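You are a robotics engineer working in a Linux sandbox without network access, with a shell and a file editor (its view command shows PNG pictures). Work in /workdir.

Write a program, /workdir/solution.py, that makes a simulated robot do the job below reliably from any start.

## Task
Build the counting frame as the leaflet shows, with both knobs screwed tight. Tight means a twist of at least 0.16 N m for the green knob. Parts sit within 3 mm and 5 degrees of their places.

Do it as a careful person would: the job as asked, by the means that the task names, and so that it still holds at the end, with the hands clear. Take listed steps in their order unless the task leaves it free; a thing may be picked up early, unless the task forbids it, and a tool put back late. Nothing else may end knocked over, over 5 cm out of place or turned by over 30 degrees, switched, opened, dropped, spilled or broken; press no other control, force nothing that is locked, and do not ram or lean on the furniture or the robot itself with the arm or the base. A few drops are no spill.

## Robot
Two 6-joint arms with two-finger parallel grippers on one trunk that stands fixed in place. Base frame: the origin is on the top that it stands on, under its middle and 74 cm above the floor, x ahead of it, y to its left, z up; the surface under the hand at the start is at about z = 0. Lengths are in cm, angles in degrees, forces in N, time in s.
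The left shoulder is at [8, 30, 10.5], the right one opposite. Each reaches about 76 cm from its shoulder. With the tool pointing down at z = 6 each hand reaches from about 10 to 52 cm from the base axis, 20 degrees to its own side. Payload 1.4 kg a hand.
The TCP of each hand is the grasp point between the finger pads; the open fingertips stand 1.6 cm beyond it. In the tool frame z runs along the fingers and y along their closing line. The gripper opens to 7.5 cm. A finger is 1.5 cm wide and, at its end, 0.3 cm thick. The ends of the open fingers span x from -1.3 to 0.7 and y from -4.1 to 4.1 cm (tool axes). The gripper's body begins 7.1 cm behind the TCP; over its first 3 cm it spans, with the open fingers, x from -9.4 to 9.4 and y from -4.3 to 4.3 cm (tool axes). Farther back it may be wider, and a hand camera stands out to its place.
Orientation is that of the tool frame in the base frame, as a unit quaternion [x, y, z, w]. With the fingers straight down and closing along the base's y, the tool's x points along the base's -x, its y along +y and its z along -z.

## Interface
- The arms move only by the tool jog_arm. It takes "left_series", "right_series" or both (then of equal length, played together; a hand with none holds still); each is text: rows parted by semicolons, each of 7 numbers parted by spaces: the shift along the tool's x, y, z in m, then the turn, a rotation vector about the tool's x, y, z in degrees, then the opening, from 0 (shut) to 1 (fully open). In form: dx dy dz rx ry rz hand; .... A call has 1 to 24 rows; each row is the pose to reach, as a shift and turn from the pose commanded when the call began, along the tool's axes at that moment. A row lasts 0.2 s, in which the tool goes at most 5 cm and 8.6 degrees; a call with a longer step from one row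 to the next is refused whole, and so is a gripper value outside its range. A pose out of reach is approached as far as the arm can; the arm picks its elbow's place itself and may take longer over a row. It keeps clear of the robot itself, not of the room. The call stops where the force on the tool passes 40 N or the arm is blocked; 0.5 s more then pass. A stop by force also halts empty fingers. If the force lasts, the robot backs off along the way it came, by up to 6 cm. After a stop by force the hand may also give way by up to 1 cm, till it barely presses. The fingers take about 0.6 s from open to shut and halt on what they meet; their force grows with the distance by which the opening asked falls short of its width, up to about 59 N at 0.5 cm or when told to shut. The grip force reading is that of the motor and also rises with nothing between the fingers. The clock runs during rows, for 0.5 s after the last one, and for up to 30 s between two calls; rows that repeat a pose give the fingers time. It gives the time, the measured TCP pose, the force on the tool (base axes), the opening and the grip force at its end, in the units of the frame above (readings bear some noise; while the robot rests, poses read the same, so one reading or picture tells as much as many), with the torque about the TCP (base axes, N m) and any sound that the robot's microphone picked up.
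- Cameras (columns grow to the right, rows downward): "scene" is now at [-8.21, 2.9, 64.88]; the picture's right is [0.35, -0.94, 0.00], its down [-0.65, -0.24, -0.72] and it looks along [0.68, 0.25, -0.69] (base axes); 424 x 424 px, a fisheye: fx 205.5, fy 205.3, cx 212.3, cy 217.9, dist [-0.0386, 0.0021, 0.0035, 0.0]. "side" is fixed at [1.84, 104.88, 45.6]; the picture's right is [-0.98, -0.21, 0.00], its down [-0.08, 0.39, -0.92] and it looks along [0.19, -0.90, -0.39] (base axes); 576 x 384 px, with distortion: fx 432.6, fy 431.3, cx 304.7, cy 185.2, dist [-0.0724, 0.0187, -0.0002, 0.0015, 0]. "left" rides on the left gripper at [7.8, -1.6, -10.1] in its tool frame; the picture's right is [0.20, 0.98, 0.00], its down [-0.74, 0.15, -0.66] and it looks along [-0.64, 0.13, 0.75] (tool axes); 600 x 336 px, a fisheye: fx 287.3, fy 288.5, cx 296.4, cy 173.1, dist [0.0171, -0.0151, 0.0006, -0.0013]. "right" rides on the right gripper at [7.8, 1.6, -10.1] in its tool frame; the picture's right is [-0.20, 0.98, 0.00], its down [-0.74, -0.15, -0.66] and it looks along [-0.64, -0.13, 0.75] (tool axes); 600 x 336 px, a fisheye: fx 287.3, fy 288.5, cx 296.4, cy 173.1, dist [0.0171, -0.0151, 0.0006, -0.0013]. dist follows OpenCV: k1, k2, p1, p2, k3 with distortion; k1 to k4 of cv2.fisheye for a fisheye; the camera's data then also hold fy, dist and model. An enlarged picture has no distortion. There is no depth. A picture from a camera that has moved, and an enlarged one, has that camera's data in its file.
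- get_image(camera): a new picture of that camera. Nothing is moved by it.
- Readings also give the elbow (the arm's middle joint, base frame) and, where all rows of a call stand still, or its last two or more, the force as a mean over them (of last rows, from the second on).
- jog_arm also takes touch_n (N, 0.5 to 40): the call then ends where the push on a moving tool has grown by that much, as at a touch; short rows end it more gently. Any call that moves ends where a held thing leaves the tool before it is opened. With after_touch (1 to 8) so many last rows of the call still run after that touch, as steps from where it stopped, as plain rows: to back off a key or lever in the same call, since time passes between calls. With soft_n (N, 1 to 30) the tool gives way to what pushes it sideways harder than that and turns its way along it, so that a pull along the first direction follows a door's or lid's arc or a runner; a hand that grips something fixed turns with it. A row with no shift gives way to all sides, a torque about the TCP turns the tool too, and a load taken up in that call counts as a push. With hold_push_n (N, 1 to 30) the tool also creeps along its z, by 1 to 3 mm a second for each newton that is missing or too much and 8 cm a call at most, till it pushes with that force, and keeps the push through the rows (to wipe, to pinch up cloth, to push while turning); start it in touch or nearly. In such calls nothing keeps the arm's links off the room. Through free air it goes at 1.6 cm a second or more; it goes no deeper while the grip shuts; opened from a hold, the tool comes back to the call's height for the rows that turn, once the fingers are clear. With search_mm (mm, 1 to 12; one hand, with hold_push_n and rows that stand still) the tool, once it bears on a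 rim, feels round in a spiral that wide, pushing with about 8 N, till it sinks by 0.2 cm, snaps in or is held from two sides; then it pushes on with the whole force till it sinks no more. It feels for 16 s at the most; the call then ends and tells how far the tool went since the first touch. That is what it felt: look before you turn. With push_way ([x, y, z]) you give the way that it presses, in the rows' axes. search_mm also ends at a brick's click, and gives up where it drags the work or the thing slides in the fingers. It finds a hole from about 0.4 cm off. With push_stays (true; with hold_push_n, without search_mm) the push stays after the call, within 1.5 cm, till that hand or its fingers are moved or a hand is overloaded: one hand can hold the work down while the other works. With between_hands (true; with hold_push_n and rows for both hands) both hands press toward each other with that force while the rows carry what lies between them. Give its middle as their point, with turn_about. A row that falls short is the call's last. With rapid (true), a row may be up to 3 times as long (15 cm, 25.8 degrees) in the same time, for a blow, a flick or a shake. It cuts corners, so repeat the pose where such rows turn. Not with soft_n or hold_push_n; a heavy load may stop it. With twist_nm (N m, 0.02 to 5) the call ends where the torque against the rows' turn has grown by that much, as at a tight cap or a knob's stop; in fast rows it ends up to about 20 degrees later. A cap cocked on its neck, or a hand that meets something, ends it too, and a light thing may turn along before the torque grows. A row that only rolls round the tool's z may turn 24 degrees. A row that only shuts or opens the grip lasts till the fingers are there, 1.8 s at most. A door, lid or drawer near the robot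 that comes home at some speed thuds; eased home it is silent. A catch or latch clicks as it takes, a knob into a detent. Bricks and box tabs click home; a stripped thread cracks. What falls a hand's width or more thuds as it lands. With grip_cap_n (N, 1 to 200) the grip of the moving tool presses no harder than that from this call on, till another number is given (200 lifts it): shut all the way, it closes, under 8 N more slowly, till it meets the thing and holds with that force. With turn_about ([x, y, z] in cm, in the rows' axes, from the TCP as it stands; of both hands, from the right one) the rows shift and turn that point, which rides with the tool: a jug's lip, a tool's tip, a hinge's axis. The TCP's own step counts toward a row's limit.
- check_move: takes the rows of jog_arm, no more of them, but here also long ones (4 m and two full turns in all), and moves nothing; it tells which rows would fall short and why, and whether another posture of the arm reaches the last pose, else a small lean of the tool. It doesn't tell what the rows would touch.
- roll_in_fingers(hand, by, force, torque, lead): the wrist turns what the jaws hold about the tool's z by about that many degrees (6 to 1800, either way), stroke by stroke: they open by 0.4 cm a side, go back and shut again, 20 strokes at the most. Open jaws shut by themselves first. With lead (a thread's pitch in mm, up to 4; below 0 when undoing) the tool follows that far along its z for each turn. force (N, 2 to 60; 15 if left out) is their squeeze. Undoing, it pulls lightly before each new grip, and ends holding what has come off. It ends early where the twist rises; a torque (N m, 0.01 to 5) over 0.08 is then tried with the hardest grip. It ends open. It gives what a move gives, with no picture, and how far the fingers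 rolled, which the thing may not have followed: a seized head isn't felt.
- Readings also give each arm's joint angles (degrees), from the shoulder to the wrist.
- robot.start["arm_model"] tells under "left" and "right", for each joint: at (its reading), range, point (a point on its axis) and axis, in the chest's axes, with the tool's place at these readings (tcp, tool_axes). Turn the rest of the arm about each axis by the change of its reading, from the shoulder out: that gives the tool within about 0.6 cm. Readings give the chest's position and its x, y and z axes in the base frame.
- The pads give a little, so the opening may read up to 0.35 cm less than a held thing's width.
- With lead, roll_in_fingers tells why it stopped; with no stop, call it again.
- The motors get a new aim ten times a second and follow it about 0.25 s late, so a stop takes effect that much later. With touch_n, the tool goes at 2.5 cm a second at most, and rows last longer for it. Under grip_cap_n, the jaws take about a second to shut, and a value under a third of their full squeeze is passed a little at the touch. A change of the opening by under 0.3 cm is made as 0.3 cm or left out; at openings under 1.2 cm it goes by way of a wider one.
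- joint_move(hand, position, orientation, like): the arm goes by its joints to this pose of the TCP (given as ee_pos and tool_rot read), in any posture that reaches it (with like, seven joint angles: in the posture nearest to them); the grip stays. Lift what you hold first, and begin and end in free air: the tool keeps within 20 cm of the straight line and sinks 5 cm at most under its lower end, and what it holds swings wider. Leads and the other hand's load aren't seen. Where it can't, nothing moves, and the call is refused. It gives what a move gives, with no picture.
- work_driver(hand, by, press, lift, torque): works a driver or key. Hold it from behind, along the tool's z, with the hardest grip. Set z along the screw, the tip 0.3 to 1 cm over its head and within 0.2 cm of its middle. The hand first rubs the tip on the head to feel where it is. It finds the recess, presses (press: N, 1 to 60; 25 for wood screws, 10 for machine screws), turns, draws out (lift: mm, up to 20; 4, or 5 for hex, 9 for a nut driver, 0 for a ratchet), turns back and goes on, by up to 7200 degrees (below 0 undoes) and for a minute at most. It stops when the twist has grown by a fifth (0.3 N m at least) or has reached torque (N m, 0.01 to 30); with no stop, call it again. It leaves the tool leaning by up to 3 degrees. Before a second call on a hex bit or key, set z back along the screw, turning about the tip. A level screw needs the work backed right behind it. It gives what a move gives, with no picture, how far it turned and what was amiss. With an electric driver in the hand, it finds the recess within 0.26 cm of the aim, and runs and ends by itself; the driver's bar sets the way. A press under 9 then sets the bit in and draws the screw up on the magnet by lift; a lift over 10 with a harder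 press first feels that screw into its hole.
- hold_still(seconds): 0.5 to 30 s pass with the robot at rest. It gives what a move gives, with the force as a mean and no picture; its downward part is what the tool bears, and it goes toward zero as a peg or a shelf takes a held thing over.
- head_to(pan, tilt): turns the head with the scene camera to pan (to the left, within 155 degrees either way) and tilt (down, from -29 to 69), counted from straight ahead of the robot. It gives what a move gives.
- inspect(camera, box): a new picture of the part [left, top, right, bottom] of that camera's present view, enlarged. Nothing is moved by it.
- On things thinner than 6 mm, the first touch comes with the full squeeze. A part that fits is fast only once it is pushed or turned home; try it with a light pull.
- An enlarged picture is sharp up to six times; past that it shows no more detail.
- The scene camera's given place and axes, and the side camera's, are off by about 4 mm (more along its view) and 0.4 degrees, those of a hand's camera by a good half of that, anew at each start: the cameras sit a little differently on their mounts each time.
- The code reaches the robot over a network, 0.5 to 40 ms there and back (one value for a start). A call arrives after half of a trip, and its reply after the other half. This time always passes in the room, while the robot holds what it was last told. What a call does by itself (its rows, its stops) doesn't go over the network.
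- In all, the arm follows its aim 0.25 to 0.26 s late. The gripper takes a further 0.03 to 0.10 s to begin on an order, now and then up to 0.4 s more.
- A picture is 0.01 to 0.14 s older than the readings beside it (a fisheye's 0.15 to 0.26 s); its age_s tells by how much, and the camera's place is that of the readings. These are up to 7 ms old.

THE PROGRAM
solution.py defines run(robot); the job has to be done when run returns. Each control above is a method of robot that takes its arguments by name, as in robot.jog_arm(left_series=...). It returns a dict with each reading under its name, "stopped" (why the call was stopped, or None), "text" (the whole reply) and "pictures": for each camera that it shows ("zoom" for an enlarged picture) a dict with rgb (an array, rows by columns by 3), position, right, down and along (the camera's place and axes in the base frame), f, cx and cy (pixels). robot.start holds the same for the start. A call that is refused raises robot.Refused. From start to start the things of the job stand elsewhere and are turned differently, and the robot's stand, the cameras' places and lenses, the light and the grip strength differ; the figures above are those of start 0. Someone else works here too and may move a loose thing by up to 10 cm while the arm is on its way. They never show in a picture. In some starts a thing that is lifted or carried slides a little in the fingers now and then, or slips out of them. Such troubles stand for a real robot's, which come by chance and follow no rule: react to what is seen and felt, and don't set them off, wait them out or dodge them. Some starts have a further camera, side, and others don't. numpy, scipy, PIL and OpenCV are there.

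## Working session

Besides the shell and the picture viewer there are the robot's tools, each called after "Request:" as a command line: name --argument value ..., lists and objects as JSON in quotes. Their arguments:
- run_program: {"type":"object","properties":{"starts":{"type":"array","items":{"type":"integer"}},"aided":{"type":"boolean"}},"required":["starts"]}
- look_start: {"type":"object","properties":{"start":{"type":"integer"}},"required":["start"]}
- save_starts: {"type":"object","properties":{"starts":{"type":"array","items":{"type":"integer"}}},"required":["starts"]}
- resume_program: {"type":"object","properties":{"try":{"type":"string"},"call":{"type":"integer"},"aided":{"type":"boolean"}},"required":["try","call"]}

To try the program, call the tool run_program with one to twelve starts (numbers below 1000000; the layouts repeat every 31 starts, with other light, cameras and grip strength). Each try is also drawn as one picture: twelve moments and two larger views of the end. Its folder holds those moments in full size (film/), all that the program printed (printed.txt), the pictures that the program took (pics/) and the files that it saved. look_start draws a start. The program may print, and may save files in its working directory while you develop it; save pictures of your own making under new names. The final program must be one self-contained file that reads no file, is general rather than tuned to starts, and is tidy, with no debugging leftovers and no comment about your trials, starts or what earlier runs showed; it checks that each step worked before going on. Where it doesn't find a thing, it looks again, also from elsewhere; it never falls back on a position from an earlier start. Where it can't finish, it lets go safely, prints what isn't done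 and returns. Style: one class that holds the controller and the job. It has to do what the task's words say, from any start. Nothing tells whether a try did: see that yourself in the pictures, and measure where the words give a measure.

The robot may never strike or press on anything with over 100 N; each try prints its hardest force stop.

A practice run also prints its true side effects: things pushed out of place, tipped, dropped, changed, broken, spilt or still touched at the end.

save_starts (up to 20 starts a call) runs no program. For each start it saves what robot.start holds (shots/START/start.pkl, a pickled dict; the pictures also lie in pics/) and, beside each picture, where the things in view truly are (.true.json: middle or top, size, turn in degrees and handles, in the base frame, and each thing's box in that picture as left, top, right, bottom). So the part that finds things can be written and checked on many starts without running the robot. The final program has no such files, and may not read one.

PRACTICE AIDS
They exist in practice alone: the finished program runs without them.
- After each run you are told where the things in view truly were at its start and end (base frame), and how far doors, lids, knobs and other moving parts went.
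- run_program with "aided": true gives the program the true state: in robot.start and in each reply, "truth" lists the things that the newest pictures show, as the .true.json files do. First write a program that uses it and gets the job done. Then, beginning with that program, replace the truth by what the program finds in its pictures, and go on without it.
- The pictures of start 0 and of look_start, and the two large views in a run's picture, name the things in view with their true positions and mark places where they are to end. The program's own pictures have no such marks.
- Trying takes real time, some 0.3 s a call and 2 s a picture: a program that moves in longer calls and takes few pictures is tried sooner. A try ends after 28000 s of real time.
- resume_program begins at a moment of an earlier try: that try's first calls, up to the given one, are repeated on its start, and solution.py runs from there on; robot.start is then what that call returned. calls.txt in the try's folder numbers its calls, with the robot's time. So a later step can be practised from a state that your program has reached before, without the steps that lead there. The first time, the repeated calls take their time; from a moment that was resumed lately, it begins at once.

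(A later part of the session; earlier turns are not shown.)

```bash
cd /workdir; cat src/a_head.py src/b_state.py
```

```text
"""Builds the counting frame: three rods, nine beads, the top rail and two knobs.

One Kalman filter holds the poses of all parts together with the errors of the
arms and cameras. It is fed with the parts' outlines as the cameras see them,
and every grip and fit is steered by it.

Lengths are in cm, angles in degrees, and poses are 4 x 4 matrices.
"""
from itertools import permutations, product

import cv2
import numpy as np
from scipy.sparse.csgraph import shortest_path
from scipy.spatial import ConvexHull
from scipy.spatial.transform import Rotation

HANDS = ('left', 'right')
JOINTS = [0, 1, 3, 4, 5, 6]             # the entries of a joint reading that move
UP = np.array([0.0, 0.0, 1.0])
FULL_OPENING = 7.5
SHOULDER = np.eye(6)[1]                 # the joint that lifts and lowers the whole arm
JOINT_MARGIN = np.array([4, 4, 4, 3.5, 8, 4])
SEAT = np.array([-0.25, 0.0, 0.9])      # where on the pads a part is held, in the tool's frame
PLAY = np.array([0.2, 0.15, 0.12, 0.15, 0.2, 0.25])     # by which a joint may differ from its reading from move to move
STIFFNESS = np.array([80, 80, 80, 10, 10, 10])          # of the joints, in N m to the radian
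DELAY = np.array([0, 0, 0, 0.42, 0.42, 0.42])           # the rows by which the wrist's joints follow later than the others
FREE = np.inf
PARKED = np.array([-140.0, 15, 62, 80, 90, 0])          # swung back, out of the head's view of the table
WAITING = np.array([-65.0, 0, 62, 84, 90, 0])           # swung aside with a part, but still over the table
SLIDE = [0.4, 0.4, 0.4, 3, 3, 3]        # by which a part may slide and turn in the fingers
NUDGE = [1.2, 1.2, 0, 0, 0, 4]          # by which a thing may have been moved and still be followed
CREEP = [0.1, 0.1, 0, 0, 0, 0.4]        # by which the base moves as it is worked on
LIFT = 3.2                              # by which a part is lifted clear of where it stood
BODY_BALLS = 19                         # of the balls that cover a hand, the first so many cover all but its fingers
CHART_STEP = 0.25                       # cm to a pixel on a plan of the table
MAST = np.array([(0, 0, 2, 5.5), (0, 0, 8, 4.5)] + [(-0.15 * z, 0, z, 3.0) for z in range(12, 50, 4)])    # as balls

# The parts. The base's x runs from the "2" hole to the "4" hole, with the digits on its -y side.
PLATE_TOP = 2.8
HOLE_FLOOR = 0.7
POST_X = 9.8
POST_TOP = 15.8
STUD_TOP = 18.6
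ROD_LENGTH = 16.0
HOLDER_PITCH = 4.5
HOLDER_FLOOR = 0.5
HOLDER_TOP = 2.5
TRAY_FLOOR = 0.5
BEAD_HEIGHT = 2.6
BEAD_RADIUS = 1.6
THREADED = 1.7                          # how far a bead is led down its rod
RAIL_HEIGHT = 1.7
KNOB_HEIGHT = 2.4
THREAD_PITCH = 0.1
THREAD_ANGLE = 2160                     # through which a knob turns from its first thread to its seat
TIGHT = 0.26                            # N m over the idle reading: the task's 0.16, with a margin
KNOB_SEATED = POST_TOP + RAIL_HEIGHT + KNOB_HEIGHT / 2
KNOB_STARTED = KNOB_SEATED + THREAD_PITCH * THREAD_ANGLE / 360
ROWS = (('red', 2, -5.0), ('yellow', 3, 0.0), ('blue', 4, 5.0))     # colour, beads, x of the hole
COLOURS = ('red', 'yellow', 'blue')
LACQUERS = COLOURS + ('green',)
PLACES = ([('rod', x, HOLE_FLOOR) for _, _, x in ROWS]               # kind, x and z, in the leaflet's order
          + [(colour, x, PLATE_TOP + (i + 0.5) * BEAD_HEIGHT) for colour, count, x in ROWS for i in range(count)]
          + [('rail', 0.0, POST_TOP)] + [('knob', x, KNOB_STARTED) for x in (-POST_X, POST_X)])


def unit(v):
    v = np.asarray(v, float)
    return v / (np.linalg.norm(v, axis=-1, keepdims=True) + 1e-12)


def turn(vector):
    """The rotation matrix of a rotation vector."""
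    return Rotation.from_rotvec(vector, degrees=True).as_matrix()


def turn_vector(matrix):
    return Rotation.from_matrix(matrix).as_rotvec(degrees=True)


def pose(position=(0, 0, 0), rotation=np.eye(3)):
    position, rotation = np.asarray(position, float), np.asarray(rotation, float)
    result = np.zeros(np.broadcast_shapes(position.shape[:-1], rotation.shape[:-2]) + (4, 4))
    result[..., :3, :3], result[..., :3, 3], result[..., 3, 3] = rotation, position, 1
    return result


def upright(position, yaw=0.0):
    return pose(position, turn(np.multiply.outer(yaw, UP)))


def inverse(frame):
    return np.linalg.inv(frame)


def carry(frame, points):
    """Points of a frame (or of each of several frames), given in its parent's."""
    points = np.asarray(points, float)
    origin = frame[..., :3, 3] if points.ndim == 1 else frame[..., None, :3, 3]
    return points @ np.swapaxes(frame[..., :3, :3], -1, -2) + origin


def heading(vector):
    return np.degrees(np.arctan2(vector[..., 1], vector[..., 0]))


def lean(frame):
    """The angle between a frame's z and the vertical."""
    return np.degrees(np.arccos(np.clip(frame[2, 2], -1, 1)))


def twists(frame):
    """The twists, as columns, of unit shifts along and unit turns about a frame's axes."""
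    axes = frame[:3, :3]
    rate = np.radians(axes)
    return np.block([[axes, np.cross(frame[:3, 3], rate.T).T], [np.zeros((3, 3)), rate]])


def tool_rotation(azimuth, tilt):
    """Fingers down, then tilted outward toward the azimuth; they close on a level line."""
    azimuth, tilt = np.broadcast_arrays(azimuth, tilt)
    angles = np.stack([azimuth, -tilt], -1)
    return Rotation.from_euler('ZY', angles, degrees=True).as_matrix() @ np.diag([-1.0, 1.0, -1.0])


def solid(points, paint=None):
    """A convex solid. One with a paint is tracked by its outline; a flat one is a face of another, or a hole's mouth."""
    points = np.array(points, float)
    planes = np.unique(ConvexHull(points).equations.round(4), axis=0)
    low, high = points.min(0), points.max(0)
    return dict(points=points, planes=planes, paint=paint, middle=(low + high) / 2, half=(high - low) / 2,
                flat=high[2] - low[2] < 0.05)


def block(half_x, half_y, foot, top, paint=None):
    return solid([(x, y, z) for x in (-half_x, half_x) for y in (-half_y, half_y) for z in (foot, top)], paint)


def lathe(profile, paint=None, x=0.0, sides=24):
    """A turned solid from its (radius, z) profile."""
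    angles = np.linspace(0, 2 * np.pi, sides, endpoint=False)
    scale = 1 + (np.pi / sides) ** 2 / 3
    return solid([(x + scale * r * np.cos(a), scale * r * np.sin(a), z) for r, z in profile for a in angles], paint)


def finger(side):
    """A finger as two convex pieces, with its pad in the plane y = 0."""
    cuts = ((1.6, -0.65, 0.45, 0.0, 0.28), (-1.3, -2.9, 0.7, 0.04, 0.65),
            (-4.3, -5.2, 0.93, 0.1, 1.9), (-7.0, -7.3, 1.1, 0.15, 2.4))     # z, x range, y range
    rings = [[(x, side * y, z) for x in (x0, x1) for y in (y0, y1)] for z, x0, x1, y0, y1 in cuts]
    return [solid(rings[0] + rings[1], 'dark'), solid(rings[1] + rings[2] + rings[3])]


def bead(paint):
    angles = np.linspace(-1, 1, 13) * np.arcsin(BEAD_HEIGHT / 2 / BEAD_RADIUS)
    return [lathe(BEAD_RADIUS * np.column_stack([np.cos(angles), np.sin(angles)]), paint)]


SHAPES = {
    'base': [block(11.8, 4.0, foot, PLATE_TOP, 'wood') for foot in (0, PLATE_TOP - 0.02)]
    + [lathe([(0.9, PLATE_TOP), (0.9, POST_TOP - 0.12), (0.78, POST_TOP)], 'wood', x) for x in (-POST_X, POST_X)]
    + [lathe([(0.29, POST_TOP), (0.29, STUD_TOP - 0.08), (0.22, STUD_TOP)], 'steel', x) for x in (-POST_X, POST_X)]
    + [lathe([(0.55, PLATE_TOP - 0.12), (0.55, PLATE_TOP - 0.1)], 'hole', x) for _, _, x in ROWS],
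    'rod': [lathe([(0.35, 0), (0.5, 0.15), (0.5, ROD_LENGTH - 0.15), (0.35, ROD_LENGTH)], 'wood')],
    'rail': [block(11.8, 1.6, foot, RAIL_HEIGHT, 'wood') for foot in (0, RAIL_HEIGHT - 0.02)],
    'knob': [lathe([(0.88, -1.2), (1.25, -0.72), (1.37, 0.2), (1.23, 0.78), (0.77, 1.16), (0.3, 1.22)], 'green')],
    'red': bead('red'), 'yellow': bead('yellow'), 'blue': bead('blue'),
    'holder': [block(7.0, 3.3, 0, HOLDER_TOP)],
    'tray': [block(11.25, 11.25, 0, TRAY_FLOOR)],
    'leaflet': [block(1.0, 22.0, 0, 31)],
    'finger+': finger(1), 'finger-': finger(-1),
    'palm': [solid([(x, y, z) for x in (-9, 0) for y in (-4.5, 4.5) for z in (-10, -6.9)])],
    'footing': [block(5, 5, 0, 0.5)] + [solid([(x, side * y, z) for x in (0.5, 10) for y in (19, 38) for z in (0, 0.3)])
                                        for side in (-1, 1)],
    'mount': [],
}


def lattice(xs, ys, zs):
    return np.array([(x, y, z) for x in xs for y in ys for z in zs], float)


def circle(radius, z, count):
    angles = np.linspace(0, 2 * np.pi, count, endpoint=False)
    return np.column_stack([radius * np.cos(angles), radius * np.sin(angles), np.full(count, z)])


def pattern(paint, rest, yaws, least, spread, inside, *outside):
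    """What a thing looks like at rest on the table: points that show its paint, and points round it that do not.

    A find counts from the least fit on, and has the given spread.
    """
    outside = np.vstack(outside)
    weights = np.append(np.full(len(inside), 1 / len(inside)), np.full(len(outside), -1 / len(outside)))
    return dict(paint=paint, rest=rest, yaws=yaws, least=least, spread=spread,
                points=np.vstack([inside, outside]), weights=weights)


def ball_pattern(paint, radius, height):
    return pattern(paint, pose(height * UP), [0], 0.5, [1, 1, 0, 0, 0, 0],
                   np.vstack([circle(0.75 * radius, height, 12), circle(0.45 * radius, height, 6)]),
                   circle(1.7 * radius, height, 12))


LEAFLET_REST = pose(rotation=turn([0, 30, 0]))
LENGTHWISE = np.linspace(-11, 11, 9)
PATTERNS = {
    'leaflet': pattern('white', LEAFLET_REST, range(-60, 61, 4), 0.6, [0] * 6,
                       carry(LEAFLET_REST, np.vstack([lattice([0], np.linspace(-20, 20, 9), [0.7, 2]), lattice([0], [-20.5, 20.5], [4, 7, 10, 13])])),
                       lattice([-1.5], np.linspace(-20, 20, 9), [0]), carry(LEAFLET_REST, lattice([0], [-23, 23], [1, 4, 7, 10]))),
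    'base': pattern('wood', pose(), range(0, 180, 4), 0.5, [1, 1, 0, 0, 0, 3],
                    np.vstack([lattice(LENGTHWISE, [-3.5, 0, 3.5], [1.4]), lattice([-POST_X, POST_X], [0], [8, 11, 14])]),
                    lattice(LENGTHWISE, [-5.8, 5.8], [1.4]), lattice([-13.6, 13.6], [-3, -1, 1, 3], [1.4])),
    'rail': pattern('wood', pose(), range(0, 180, 3), 0.7, [1, 1, 0, 0, 0, 3], lattice(LENGTHWISE, [-1.2, 1.2], [0.85]),
                    lattice(LENGTHWISE, [-2.9, 2.9], [0.85]), lattice([-13.1, 13.1], [-1, 0, 1], [0.85])),
    'rod': pattern('wood', pose(HOLDER_FLOOR * UP), range(0, 360, 30), 0.75, [1, 1, 0, 2, 2, 0],
                   np.linspace([0, -0.2, 3.2], [0, 0.2, 15.8], 12),
                   lattice([0], [-1.4, 1.4], [4, 7, 10, 13, 16]), lattice([0], [0], [0, 0.8, 17.7, 18.5])),
    'knob': ball_pattern('green', 1.3, KNOB_HEIGHT / 2),
    **{colour: ball_pattern(colour, BEAD_RADIUS, TRAY_FLOOR + BEAD_HEIGHT / 2) for colour in COLOURS},
}
STOCK = {'leaflet': 1, 'base': 1, 'rail': 1, 'rod': 3, **{colour: count for colour, count, _ in ROWS}, 'knob': 2}

def grips(*holds):
    """Tool poses in a part's frame, each from the x and z of the spot held and the tool's tilt."""
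    xs, zs, tilts = np.array(holds, float).T
    return pose(np.column_stack([xs, 0 * xs, zs]), tool_rotation(0, tilts)) @ pose(-SEAT)


# How each kind of part is handled: its width in the fingers, the opening to come with, its play on the base,
# the turns about its z that leave it the same, and the grips to choose from.
BALL_TILTS = (-35, -27, -15, 0, 8, 14, 20, 27, 35, 43)
HANDLING = {
    'base': dict(width=1.7, opening=4.0, spins=[0], grips=np.vstack([
        upright([x, 0, 0], azimuth) @ grips((0, 12.5, 14), (0, 12.5, 26))
        for x in (-POST_X, POST_X) for azimuth in range(0, 360, 20)])),
    'rod': dict(width=0.9, opening=3.0, play=[0.03, 0.03, 0.03, 0.7, 0.7, 0], spins=range(0, 360, 15), grips=grips(
        (0, 14, 14), (0, 12.5, 8), (0, 12.5, 14), (0, 12.5, 20), (0, 11, 26), (0, 14, 26), (0, 12.5, 35))),
    'rail': dict(width=3.1, opening=5.2, play=[0.03, 0.03, 0.05, 0, 0, 0.2], spins=[0, 180],
                 grips=grips(*[(x, 1.3, tilt) for x in (0, -5, 5) for tilt in (14, 20, 27, 35, 43)])),
    'knob': dict(width=2.65, opening=4.6, play=[0.02, 0.02, 0.1, 0, 0, 0], spins=range(0, 360, 15),
                 grips=grips(*[(0, 0.2, tilt) for tilt in BALL_TILTS])),
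    **{colour: dict(width=3.05, opening=4.8, play=[0.1, 0.1, 0.05, 0, 0, 0], spins=range(0, 360, 15),
                    grips=grips(*[(0, 0, tilt) for tilt in BALL_TILTS])) for colour in COLOURS},
}


class Trouble(Exception):
    """A step did not work."""


class FrameBuilder:
    """The controller and the job."""

    def __init__(self, robot):
        self.robot = robot
        self.random = np.random.default_rng(0)
        self.cov = np.zeros((0, 0))     # of all errors that the filter estimates
        self.slots = {}                 # where a thing's errors are in cov
        self.things = {}                # name: kind, parent, pose in the parent's frame
        self.adrift = set()             # things in the filter that are being looked for anew
        self.tight = set()              # the x of each post whose knob is tight
        self.turned = {-POST_X: 0, POST_X: 0}       # how far the knob on each post has been turned
        self.setbacks = 0               # troubles since the last step that worked
        self.arms = {}
        self.lenses = {}
        self.head = np.eye(4)           # the scene camera's pose as the robot gives it
        self.reading = robot.start
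        self.put('trunk', 'mount', np.eye(4), [0, 0, 0, 1.2, 1.5, 0])
        self.things['footing'] = dict(kind='footing', parent=None, pose=np.eye(4))
        for hand in HANDS:
            self.add_arm(hand)
        self.take_reading(robot.start)
        for eye in ('scene',) + HANDS:
            self.add_camera(eye)

    # ---- The estimated state -------------------------------------------------------------

    def reserve(self, name, spread):
        if name not in self.slots:
            self.slots[name] = len(self.cov) + np.arange(6)
            self.cov = np.pad(self.cov, (0, 6))
        slot = self.slots[name]
        self.cov[slot, :] = self.cov[:, slot] = 0
        self.cov[slot, slot] = np.square(spread)

    def add_arm(self, hand):
        model = self.reading['arm_model'][hand]
        chest = np.array(self.reading['chest position'])
        axes, points = unit(np.array(model['axis'])[JOINTS]), np.array(model['point'])[JOINTS] + chest
        screws = np.zeros((6, 4, 4))
        screws[:, :3, :3] = np.cross(np.eye(3)[None], axes[:, None])
        screws[:, :3, 3] = np.cross(points, axes)
        tool = pose(np.array(model['tcp']) + chest, turn(turn_vector(np.array(model['tool_axes']).T)))
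        limits = np.array(model['range'])[JOINTS]
        self.arms[hand] = dict(
            axes=axes, points=points, screws=screws, tool=tool, at=np.array(model['at'])[JOINTS],
            low=limits[:, 0] + JOINT_MARGIN, high=limits[:, 1] - JOINT_MARGIN,
            bias=np.zeros(6), play=np.zeros(6), angles=np.array(model['at'])[JOINTS],
            command=self.read_pose(hand), way=np.zeros(6), trim=np.zeros(6), opening=FULL_OPENING, held=None,
            engaged=False)
        self.put(hand + ' mount', 'mount', np.eye(4), [2, 2, 2, 0.3, 0.3, 0.2], 'trunk')
        self.reserve((hand, 'bias'), [0.8, 1.0, 1.0, 2.5, 2.0, 2.0])
        self.reserve((hand, 'play'), PLAY)
        self.pin(hand, [0, 0, 0], None, tool[:3, 3], [0.4] * 3)         # in sum, the errors shift the TCP but little
        for kind in ('finger+', 'finger-', 'palm'):
            self.things[f'{hand} {kind}'] = dict(kind=kind, parent=hand, pose=np.eye(4))

    def add_camera(self, eye):
        view = self.make_view(eye, self.robot.start['pictures'][eye])
        self.lenses[eye] = {key: view[key] for key in ('focal', 'centre', 'fisheye', 'size', 'tint')}
        if eye == 'scene':
            self.head = view['given']
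            self.put(eye + ' eye', 'mount', np.eye(4), [0.3, 0.3, 0.5, 0.35, 0.35, 0.35], 'head')
        else:
            mount = self.arms[eye]['mount'] = inverse(self.motor_pose(eye, self.arms[eye]['angles'])) @ view['given']
            self.put(eye + ' eye', 'mount', mount, [0.17, 0.17, 0.25, 0.2, 0.2, 0.2], eye)

    def put(self, name, kind, local, spread, parent=None):
        """Enters a thing anew, with the spread of its shift and turn in its own axes."""
        self.things[name] = dict(kind=kind, parent=parent, pose=local)
        self.reserve(name, spread)

    def loosen(self, name, spread, frame=None):
        """Lets a thing have shifted and turned by about so much, in its own or another frame."""
        own = self.where(name)
        link = np.linalg.solve(twists(own), twists(own if frame is None else frame)) * spread
        self.cov[np.ix_(self.slots[name], self.slots[name])] += link @ link.T

    def where(self, name):
        """The estimated true pose of a thing or of a hand's TCP."""
        if name is None:
            return np.eye(4)
        if name == 'head':
            return self.head
        if name in HANDS:
            return self.tool_pose(name, self.true_angles(name))
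        thing = self.things[name]
        return self.where(thing['parent']) @ thing['pose']

    def true_angles(self, hand):
        arm = self.arms[hand]
        return arm['angles'] + arm['bias'] + arm['play']

    def sway(self, name):
        """The twist that each of the filter's errors gives to a thing."""
        result = np.zeros((6, len(self.cov)))
        if name in HANDS:
            result = self.sway(name + ' mount')
            axes, points = self.joint_axes(name, self.chain(name, self.true_angles(name)))
            for part in ('bias', 'play'):
                result[:, self.slots[name, part]] = np.radians(np.hstack([np.cross(points, axes), axes]).T)
        elif name in self.things:
            result = self.sway(self.things[name]['parent'])
            if name in self.slots:
                result[:, self.slots[name]] = twists(self.where(name))
        return result

    def correct(self, errors):
        for name, slot in self.slots.items():
            step = errors[slot]
            if name in self.things:
                self.things[name]['pose'] = self.things[name]['pose'] @ pose(step[:3], turn(step[3:]))
            elif name[0] in HANDS:
                self.arms[name[0]][name[1]] = self.arms[name[0]][name[1]] + step

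    def attach(self, name, parent):
        """From now on a thing moves with another."""
        own = self.where(name)
        link = np.eye(len(self.cov))
        link[self.slots[name]] = np.linalg.solve(twists(own), self.sway(name) - self.sway(parent))
        self.cov = link @ self.cov @ link.T
        self.things[name].update(parent=parent, pose=inverse(self.where(parent)) @ own)

    def pin(self, name, point, other, place, spread):
        """Tells the filter that a point of a thing lies at a place of another, along the axes given a spread."""
        frame, point = self.where(other), carry(self.where(name), point)
        known = np.isfinite(spread)
        sway = self.sway(name) - self.sway(other)
        rates = (frame[:3, :3].T @ (sway[:3] + np.cross(sway[3:].T, point).T))[known]
        gain = self.cov @ rates.T @ np.linalg.inv(rates @ self.cov @ rates.T + np.diag(np.square(spread)[known]))
        self.correct(gain @ (place - carry(inverse(frame), point))[known])
        self.cov -= gain @ rates @ self.cov

    def doubt(self, name, other, point):
        """The spread, along x, y and z, of one thing's place against another's at a point."""
        sway = self.sway(name) - self.sway(other)
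        shift = sway[:3] + np.cross(sway[3:].T, point).T
        return np.sqrt(np.abs(np.diag(shift @ self.cov @ shift.T)))

    def named(self, *kinds):
        return [name for name, thing in self.things.items() if thing['kind'] in kinds]

    def loose(self, *kinds):
        return [name for name in self.named(*kinds) if self.things[name]['parent'] != 'base']

    def fitted(self, *kinds, x=None):
        """The parts of some kinds, or of any, that are on the base; with an x, those at that hole or post."""
        return [name for name in self.named(*(kinds or HANDLING)) if self.things[name]['parent'] == 'base'
                and (x is None or abs(self.things[name]['pose'][0, 3] - x) < 2)]

    def vacant(self):
        """The places on the base that are still empty."""
        return [(kind, x, z) for kind, x, z in PLACES
                if all(abs(self.things[name]['pose'][2, 3] - z) > 1.2 for name in self.fitted(kind, x=x))]

    def put_on_base(self, name, kind, x, z):
        self.put(name, kind, pose([x, 0, z]), HANDLING[kind]['play'], 'base')

    def spare_name(self, kind):
        if STOCK[kind] == 1:
            return kind
        return next(name for name in (f'{kind} {i + 1}' for i in range(STOCK[kind])) if name not in self.things)

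    def carrying(self):
        return any(arm['held'] for arm in self.arms.values())

    def snapshot(self):
        return (self.cov.copy(), {name: dict(thing) for name, thing in self.things.items()},
                {hand: (arm['bias'], arm['play']) for hand, arm in self.arms.items()})

    def restore(self, snapshot):
        self.cov, self.things = snapshot[0].copy(), {name: dict(thing) for name, thing in snapshot[1].items()}
        for hand, arm in self.arms.items():
            arm['bias'], arm['play'] = snapshot[2][hand]

    # ---- Kinematics ----------------------------------------------------------------------

    def chain(self, hand, angles):
        """How each link has moved from its pose in the arm's model."""
        arm = self.arms[hand]
        change = np.radians(angles - arm['at'])[..., None, None]
        links = np.eye(4) + np.sin(change) * arm['screws'] + (1 - np.cos(change)) * (arm['screws'] @ arm['screws'])
        links[..., 0, :, :] = self.where(hand + ' mount') @ links[..., 0, :, :]
        for i in range(1, 6):
            links[..., i, :, :] = links[..., i - 1, :, :] @ links[..., i, :, :]
        return links

    def joint_axes(self, hand, links):
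        arm = self.arms[hand]
        rotations = links[..., :3, :3]
        return ((rotations @ arm['axes'][..., None])[..., 0],
                (rotations @ arm['points'][..., None])[..., 0] + links[..., :3, 3])

    def tool_pose(self, hand, angles):
        return self.chain(hand, angles)[..., 5, :, :] @ self.arms[hand]['tool']

    def motor_pose(self, hand, angles):
        """The tool pose that the robot reads, or is to be given, for its motors' angles."""
        return inverse(self.where(hand + ' mount')) @ self.tool_pose(hand, angles)

    def motor_angles(self, hand, reading, seed):
        return self.solve(hand, self.where(hand + ' mount') @ reading, seed)[0][0]

    def solve(self, hand, poses, seed=None):
        """Joint angles for tool poses, and their distance from the joints' limits (below 0: out of reach)."""
        arm = self.arms[hand]
        poses = np.reshape(poses, (-1, 4, 4))
        if seed is None:
            bearing = heading(poses[:, :3, 3] - arm['points'][0])
            roll = (heading(poses[:, :3, 1]) - 90 - bearing + 180) % 360 - 180
            seed = np.tile([0.0, 10, 90, 60, 90, 0], (len(poses), 1))
            seed[:, 0], seed[:, 5] = bearing * arm['axes'][0, 2], roll * arm['axes'][5, 2]
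        angles = np.array(np.broadcast_to(seed, (len(poses), 6)), float)
        weights = np.array([1, 1, 1, 20, 20, 20.0])
        for _ in range(30):
            links = self.chain(hand, angles)
            now = links[:, 5] @ arm['tool']
            axes, points = self.joint_axes(hand, links)
            error = weights * np.hstack([poses[:, :3, 3] - now[:, :3, 3], np.radians(
                turn_vector(poses[:, :3, :3] @ now[:, :3, :3].transpose(0, 2, 1)))])
            if np.abs(error).max() < 1e-3:
                break
            rates = weights * np.concatenate([np.cross(axes, now[:, None, :3, 3] - points), axes], 2)
            step = np.degrees(np.linalg.solve(rates @ rates.transpose(0, 2, 1) + 0.5 * np.eye(6),
                                              rates @ error[..., None])[..., 0])
            angles += step * np.minimum(1, 25 / (np.abs(step).max(1, keepdims=True) + 1e-9))
        motors = angles - arm['bias']
        margin = np.minimum(motors - arm['low'], arm['high'] - motors).min(1)
        return angles, np.where(np.abs(error).max(1) < 0.02, margin, -99.0)
```

```bash
cd /workdir; cat src/c_motion.py src/e_plan.py
```

```text
    # ---- Motion --------------------------------------------------------------------------

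    def read_pose(self, hand):
        return pose(self.reading[hand + '_ee_pos'], Rotation.from_quat(self.reading[hand + '_tool_rot']).as_matrix())

    def width(self, hand):
        return self.reading[hand + '_gripper_width']

    def take_reading(self, reply, moved=None):
        self.reading = reply
        for hand, arm in self.arms.items():
            # The TCP is read more finely than the joints, so it sets their last digit.
            coarse = np.array(reply[hand + '_joint angles'])[JOINTS]
            position = reply[hand + '_ee_pos']
            angles = self.motor_angles(hand, pose(position, self.motor_pose(hand, coarse)[:3, :3]), coarse)
            if hand == moved:
                # A joint that has moved has taken up its play anew.
                kept = 0.94 * np.exp(-np.abs(angles - arm['angles']) / 8)
                slot = self.slots[hand, 'play']
                self.cov[slot, :] *= kept[:, None]
                self.cov[:, slot] *= kept
                self.cov[slot, slot] += PLAY ** 2 * (1 - kept ** 2)
                arm['play'] = arm['play'] * kept
            arm['angles'] = angles
            for kind, side in (('finger+', 0.5), ('finger-', -0.5)):
                self.things[f'{hand} {kind}']['pose'] = pose([0, side * self.width(hand), 0])

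    def send(self, hand, commands, rest=1, **options):
        """Plays commanded tool poses as rows. Returns False if the robot cut the move short."""
        arm = self.arms[hand]
        poses, pace = [], 3 if options.get('rapid') else 1
        for goal in commands:
            last = poses[-1] if poses else arm['command']
            step = inverse(last) @ goal
            shift, vector = step[:3, 3], turn_vector(step[:3, :3])
            count = int(max(np.linalg.norm(shift) / 4.8, np.linalg.norm(vector) / 8.3) / pace) + 1
            poses += [last @ pose(shift * i / count, turn(vector * i / count)) for i in range(1, count + 1)]
        poses += [poses[-1]] * rest
        while poses:
            steps = inverse(arm['command']) @ np.array(poses[:24])
            vectors = turn_vector(steps[:, :3, :3])
            count = int(np.argmax(np.append(np.linalg.norm(vectors, axis=1) > 150, True)))
            rows = np.column_stack([steps[:, :3, 3] / 100, vectors, np.full(len(steps), arm['opening'] / FULL_OPENING)])
            text = '; '.join(' '.join(f'{value:.6f}' for value in row) for row in rows[:count])
            reply = self.robot.jog_arm(**{hand + '_series': text}, **options)
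            self.take_reading(reply, hand)
            done = not reply['stopped'] and 'out of reach' not in reply['text']
            if done:
                arm['command'], poses = poses[count - 1], poses[count:]
            else:
                arm['command'], arm['way'] = self.read_pose(hand), np.zeros(6)
            self.check_load(hand)
            if not done:
                return False
        return True

    def check_load(self, hand):
        name = self.arms[hand]['held']
        if name and self.width(hand) < 0.6 * HANDLING[self.things[name]['kind']]['width']:
            self.release(hand)
            raise Trouble(f'the {name} has slipped out of the {hand} hand')

    def friction(self, hand, angles, push=0):
        """By how much each joint trails its command, and how far it gives under the arm's weight and a downward push."""
        links = self.chain(hand, angles)
        axes, points = self.joint_axes(hand, links)
        reach = ((points[2] + points[3]) / 2 - points[1]) @ np.cross(axes[1], UP)
        torques = -push * np.cross(axes, carry(links[5] @ self.arms[hand]['tool'], SEAT) - points)[:, 2] / 100
        return (np.array([0.41, 0.43 + 0.042 * abs(reach), 0.94, 0.93, 0.82, 0.76]),
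                np.array([0, -0.01 * reach, -0.2, 0, -0.05, 0]) + self.arms[hand]['trim'] + np.degrees(torques / STIFFNESS))

    def follow(self, hand, path, ease=False, push=0, **options):
        """Moves through true joint angles, pushing down with a force; each command leads its joint by its lag."""
        arm = self.arms[hand]
        path = np.vstack([arm['angles'], np.reshape(path, (-1, 6)) - arm['bias'] - arm['play']])
        if ease:
            path = np.vstack([path[:-1], path[-2] + np.outer([0.5, 0.8, 0.95, 1], path[-1] - path[-2])])
        mark, commands = arm['angles'].copy(), []
        for angles in path[1:]:
            moved = np.abs(angles - mark) > 0.15
            arm['way'], mark = np.where(moved, np.sign(angles - mark), arm['way']), np.where(moved, angles, mark)
            lag, sag = self.friction(hand, angles, push)
            commands.append(angles + sag + arm['way'] * lag)
        steps = np.diff(np.vstack([path, path[-1]]), axis=0)
        commands = np.vstack([commands + DELAY * (steps[:-1] + steps[1:]) / 2, commands[-1]])
        return self.send(hand, self.motor_pose(hand, commands), 0, **options)

    def levers(self, hand, point):
        """How far a point that the hand carries goes for a degree of each joint."""
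        axes, points = self.joint_axes(hand, self.chain(hand, self.true_angles(hand)))
        return np.radians(np.cross(axes, point - points))

    def astray(self, hand, posture, points):
        """How far carried points are off the arc on which the shoulder takes them to a posture."""
        error = (posture - self.true_angles(hand)) * (1 - SHOULDER)
        return max(np.linalg.norm(np.cross(error @ levers, unit(levers[1])))
                   for levers in (self.levers(hand, point) for point in points))

    def settle(self, hand, posture, points, within):
        """Rocks all joints but the shoulder into a posture with a dying swing, which friction cannot hold up."""
        arm = self.arms[hand]
        levers = self.levers(hand, np.mean(points, axis=0))
        signs = np.array([1, 0, 1, -1, -np.sign(levers[0] @ levers[4]), 1])
        swing = np.append(np.linspace(3.2, 0.9, 12) * (-1.0) ** np.arange(12), 0)
        for _ in range(4):
            if self.astray(hand, posture, points) < within and not arm['way'].any():
                break
            wanted = np.where(SHOULDER, arm['angles'], posture - arm['bias'] - arm['play'])
            lag, sag = self.friction(hand, wanted)
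            arm['way'] = np.zeros(6)
            self.send(hand, self.motor_pose(hand, wanted + sag + np.outer(swing, signs * lag)), 0)
            arm['trim'] = np.clip(arm['trim'] + 0.6 * (wanted - arm['angles']) * (1 - SHOULDER), -0.5, 0.5)

    def nod(self, hand, angle):
        """Turns the shoulder alone to a true angle. Returns how far short of it the TCP has stopped, downward."""
        arm = self.arms[hand]
        command = self.motor_angles(hand, arm['command'], arm['angles'])
        change = angle - self.true_angles(hand)[1]
        lag, sag = self.friction(hand, arm['angles'])
        lever = np.linalg.norm(self.levers(hand, self.where(hand)[:3, 3])[1])
        commands = np.tile(command, (int(abs(change) * lever / 0.4) + 1, 1))
        commands[:, 1] = arm['angles'][1] + sag[1] + np.sign(change) * lag[1] + np.linspace(0, change, len(commands) + 1)[1:]
        self.send(hand, self.motor_pose(hand, commands))
        return (angle - self.true_angles(hand)[1]) * lever

    def line(self, hand, goal, step):
        """True joint angles along the straight way from here to a tool pose."""
        start = self.where(hand)
        shift, vector = goal[:3, 3] - start[:3, 3], turn_vector(goal[:3, :3] @ start[:3, :3].T)
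        count = int(max(np.linalg.norm(shift) / step, np.linalg.norm(vector) / (3 * step))) + 1
        part = np.arange(1, count + 1)[:, None] / count
        poses = pose(start[:3, 3] + part * shift, turn(part * vector) @ start[:3, :3])
        path, margins = self.solve(hand, poses, self.true_angles(hand))
        if margins.min() < -2.5:
            raise Trouble(f'the {hand} hand cannot reach {goal[:3, 3].round(1)}')
        return path

    def glide(self, hand, goal, step=0.8, **options):
        return self.follow(hand, self.line(hand, goal, step), **options)

    def set_opening(self, hand, opening, **options):
        self.arms[hand]['opening'] = opening
        self.send(hand, [self.arms[hand]['command']], 0, **options)

    # ---- Planning ------------------------------------------------------------------------

    def arm_balls(self, hand, angles, opening=None, load=None):
        """Balls (x, y, z, radius) that cover the arm and the hand, the latter with its load (kind, pose in hand)."""
        arm = self.arms[hand]
        links = self.chain(hand, np.reshape(angles, (-1, 6)))
        joints = self.joint_axes(hand, links)[1]
        limbs = []
        for first, second, count, radius in ((0, 1, 2, 5.0), (1, 2, 8, 3.8), (2, 3, 8, 3.6), (3, 4, 3, 3.8)):
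            part = np.linspace(0, 1, count)[:, None]
            centres = joints[:, first, None] * (1 - part) + joints[:, second, None] * part
            limbs.append(np.dstack([centres, np.full(centres.shape[:2], radius)]))
        half = (self.width(hand) if opening is None else opening) / 2
        lens = self.things[hand + ' eye']['pose']
        camera = carry(lens, [0, 0, -1.1])
        balls = [(*camera, 1.9)] + [(-4.4, 0, z, 3.3) for z in (-12, -15, -18)]
        balls += [(*(camera + part * ([-2, 0, -15] - camera)), 1.0) for part in np.linspace(0.2, 0.7, 6)]
        balls += [(x, y, -8.6, 1.6) for x in (-7.8, -4.4, -1.0) for y in (-3.2, 0, 3.2)]
        for side in (-1, 1):
            balls += [(x, side * (half + r), z, r) for x, z, r in (
                (0.25, 1.4, 0.2), (-0.45, 1.4, 0.2), (0.3, 0.4, 0.25), (-1.2, 0.4, 0.25), (0.35, -0.8, 0.35),
                (-0.9, -0.8, 0.35), (-2.1, -0.8, 0.35), (0.2, -2.3, 0.6), (-1.5, -2.3, 0.6), (-3.1, -2.3, 0.6),
                (0, -4.2, 1.0), (-2.1, -4.2, 1.0), (-4.2, -4.2, 1.0), (-0.2, -6.3, 1.3), (-3, -6.3, 1.3),
                (-5.8, -6.3, 1.3), (-8.4, -6.9, 1.2))]
        if load is not None:
            kind, grip = load
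            if kind == 'rod':
                balls += [(*carry(grip, [0, 0, z]), 0.5) for z in np.linspace(0.5, ROD_LENGTH - 0.5, 13)]
            elif kind == 'rail':
                balls += [(*carry(grip, [x, y, 0.85]), 0.9) for x in np.linspace(-11, 11, 15) for y in (-0.8, 0.8)]
            else:
                balls.append((*grip[:3, 3], 1.45))
        balls = np.array(balls)
        centres = carry(links[:, 5] @ arm['tool'], balls[:, :3])
        return np.hstack(limbs), np.dstack([centres, np.broadcast_to(balls[:, 3], centres.shape[:2])])

    def load(self, hand):
        thing = self.things.get(self.arms[hand]['held'])
        return thing and (thing['kind'], thing['pose'])

    @staticmethod
    def distance(frame, part, points):
        """How far points lie outside the box round a solid."""
        beyond = np.abs(carry(inverse(frame), points) - part['middle']) - part['half']
        return np.linalg.norm(np.maximum(beyond, 0), axis=-1) + np.minimum(beyond.max(-1), 0)

    def clearance(self, hand, angles, opening=None, load=None, ignore=(), alone=False):
        """For each posture, the least gap to the table, the things on it and the robot itself."""
        def gap(first, second):
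            distance = np.linalg.norm(first[:, :, None, :3] - second[:, None, :, :3], axis=3)
            return (distance - first[:, :, None, 3] - second[:, None, :, 3]).min((1, 2))

        limbs, tool = self.arm_balls(hand, angles, opening, load)
        balls = np.hstack([limbs[:, 3:], tool])
        bulk = np.hstack([limbs[:, 3:], tool[:, :BODY_BALLS], tool[:, BODY_BALLS::3]])
        gaps = [gap(bulk, MAST[None]) - 1, gap(bulk[:, limbs.shape[1] - 3:], limbs[:, :9]) - 1]
        if 'table' not in ignore:
            gaps.append((balls[..., 2] - balls[..., 3]).min(1))
        other = HANDS[hand == 'left']
        other_limbs, other_tool = self.arm_balls(other, self.true_angles(other), load=self.load(other))
        gaps.append(gap(bulk, other_limbs[:, :2] if alone else np.hstack([other_limbs, other_tool[:, ::2]])) - 1.5)
        for name, frame, part in self.placed_solids():
            if name not in ignore and self.things[name]['parent'] not in HANDS:
                gaps.append((self.distance(frame, part, balls[..., :3]) - balls[..., 3]).min(1))
        return np.min(gaps, axis=0)

    def subdivide(self, hand, corners, step):
        """Postures along straight joint moves, so that no part of the hand goes much over a step between two."""
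        path = []
        for first, second in zip(corners, corners[1:]):
            ends = self.tool_pose(hand, np.linspace(first, second, 5))
            shift = np.linalg.norm(np.diff(ends[:, :3, 3], axis=0), axis=1).sum()
            angle = np.linalg.norm(turn_vector(ends[1:, :3, :3] @ ends[:-1, :3, :3].transpose(0, 2, 1)), axis=1).sum()
            count = int(max(shift, angle / 2.2, np.abs(second - first).max() / 3) / step) + 1
            path.append(np.linspace(first, second, count + 1)[1:])
        return np.vstack(path)

    def route(self, hand, goal):
        """Corners of a clear way, in joint space, from here to a posture."""
        arm, load, start = self.arms[hand], self.load(hand), self.true_angles(hand)
        ends = np.array([start, goal])
        needs = np.minimum(self.clearance(hand, ends, load=load) - 0.15, 1.5)
        end_points = self.tool_pose(hand, ends)[:, :3, 3]

        def clear(first, second):
            for step in (5.0, 1.2):
                path = self.subdivide(hand, [first, second], step)
                away = np.linalg.norm(self.tool_pose(hand, path)[:, None, :3, 3] - end_points, axis=2)
                need = np.minimum((needs + 0.15 * np.maximum(away - 1, 0)).min(1), 1.5)
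                if np.any(self.clearance(hand, path, load=load) < need):
                    return False
            return True

        if clear(start, goal):
            return [start, goal]
        # Otherwise the hand rises at both ends, and further corners are drawn at random.
        nodes, lifts = [start, goal], (3, 6, 10, 14, 18)
        for end, frame in zip(ends, self.tool_pose(hand, ends)):
            raised = pose(frame[:3, 3] + np.outer(lifts, UP), frame[:3, :3])
            nodes += list(np.clip(self.solve(hand, raised, end)[0], arm['low'] + arm['bias'], arm['high'] + arm['bias']))
        nodes, known = np.array(nodes), {}
        for attempt in range(8):
            if attempt:
                part = self.random.random((25, 1))
                extra = start + part * (goal - start) + [0, -12, -12, -5, 0, 0]
                extra += self.random.normal(size=(25, 6)) * (8 + 3 * attempt) * [1, 1, 1, 1, 0.5, 0.7]
                nodes = np.vstack([nodes, np.clip(extra, arm['low'] + arm['bias'], arm['high'] + arm['bias'])])
            usable = np.append([True, True], self.clearance(hand, nodes[2:], load=load) > max(needs.min(), 0.3))
            lengths = np.linalg.norm((nodes[:, None] - nodes) * [1, 1, 1, 0.7, 0.5, 0.3], axis=2) + 5
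            lengths[~usable] = lengths[:, ~usable] = np.inf
            for _ in range(60):
                for (first, second), free in known.items():
                    if not free:
                        lengths[first, second] = lengths[second, first] = np.inf
                before = shortest_path(lengths, indices=1, return_predecessors=True)[1]
                if before[0] < 0:
                    break
                order = [0]
                while order[-1] != 1:
                    order.append(before[order[-1]])
                for leg in zip(order, order[1:]):
                    if leg not in known:
                        known[leg] = clear(*nodes[list(leg)])
                    if not known[leg]:
                        break
                else:
                    return list(nodes[order])
        raise Trouble(f'no clear way for the {hand} hand')

    def travel(self, hand, goal):
        """Takes the hand, clear of everything, to a tool pose or a posture."""
        if np.ndim(goal) == 2:
            angles, margins = self.solve(hand, goal)
            if margins[0] < -2.5:
                raise Trouble(f'the {hand} hand cannot reach {goal[:3, 3].round(1)}')
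            goal = angles[0]
        for _ in range(3):
            path = self.subdivide(hand, self.route(hand, goal), 2.0 if self.arms[hand]['held'] else 2.8)
            if self.follow(hand, path, ease=True):
                return
        raise Trouble(f'the {hand} hand was stopped on its way')
```

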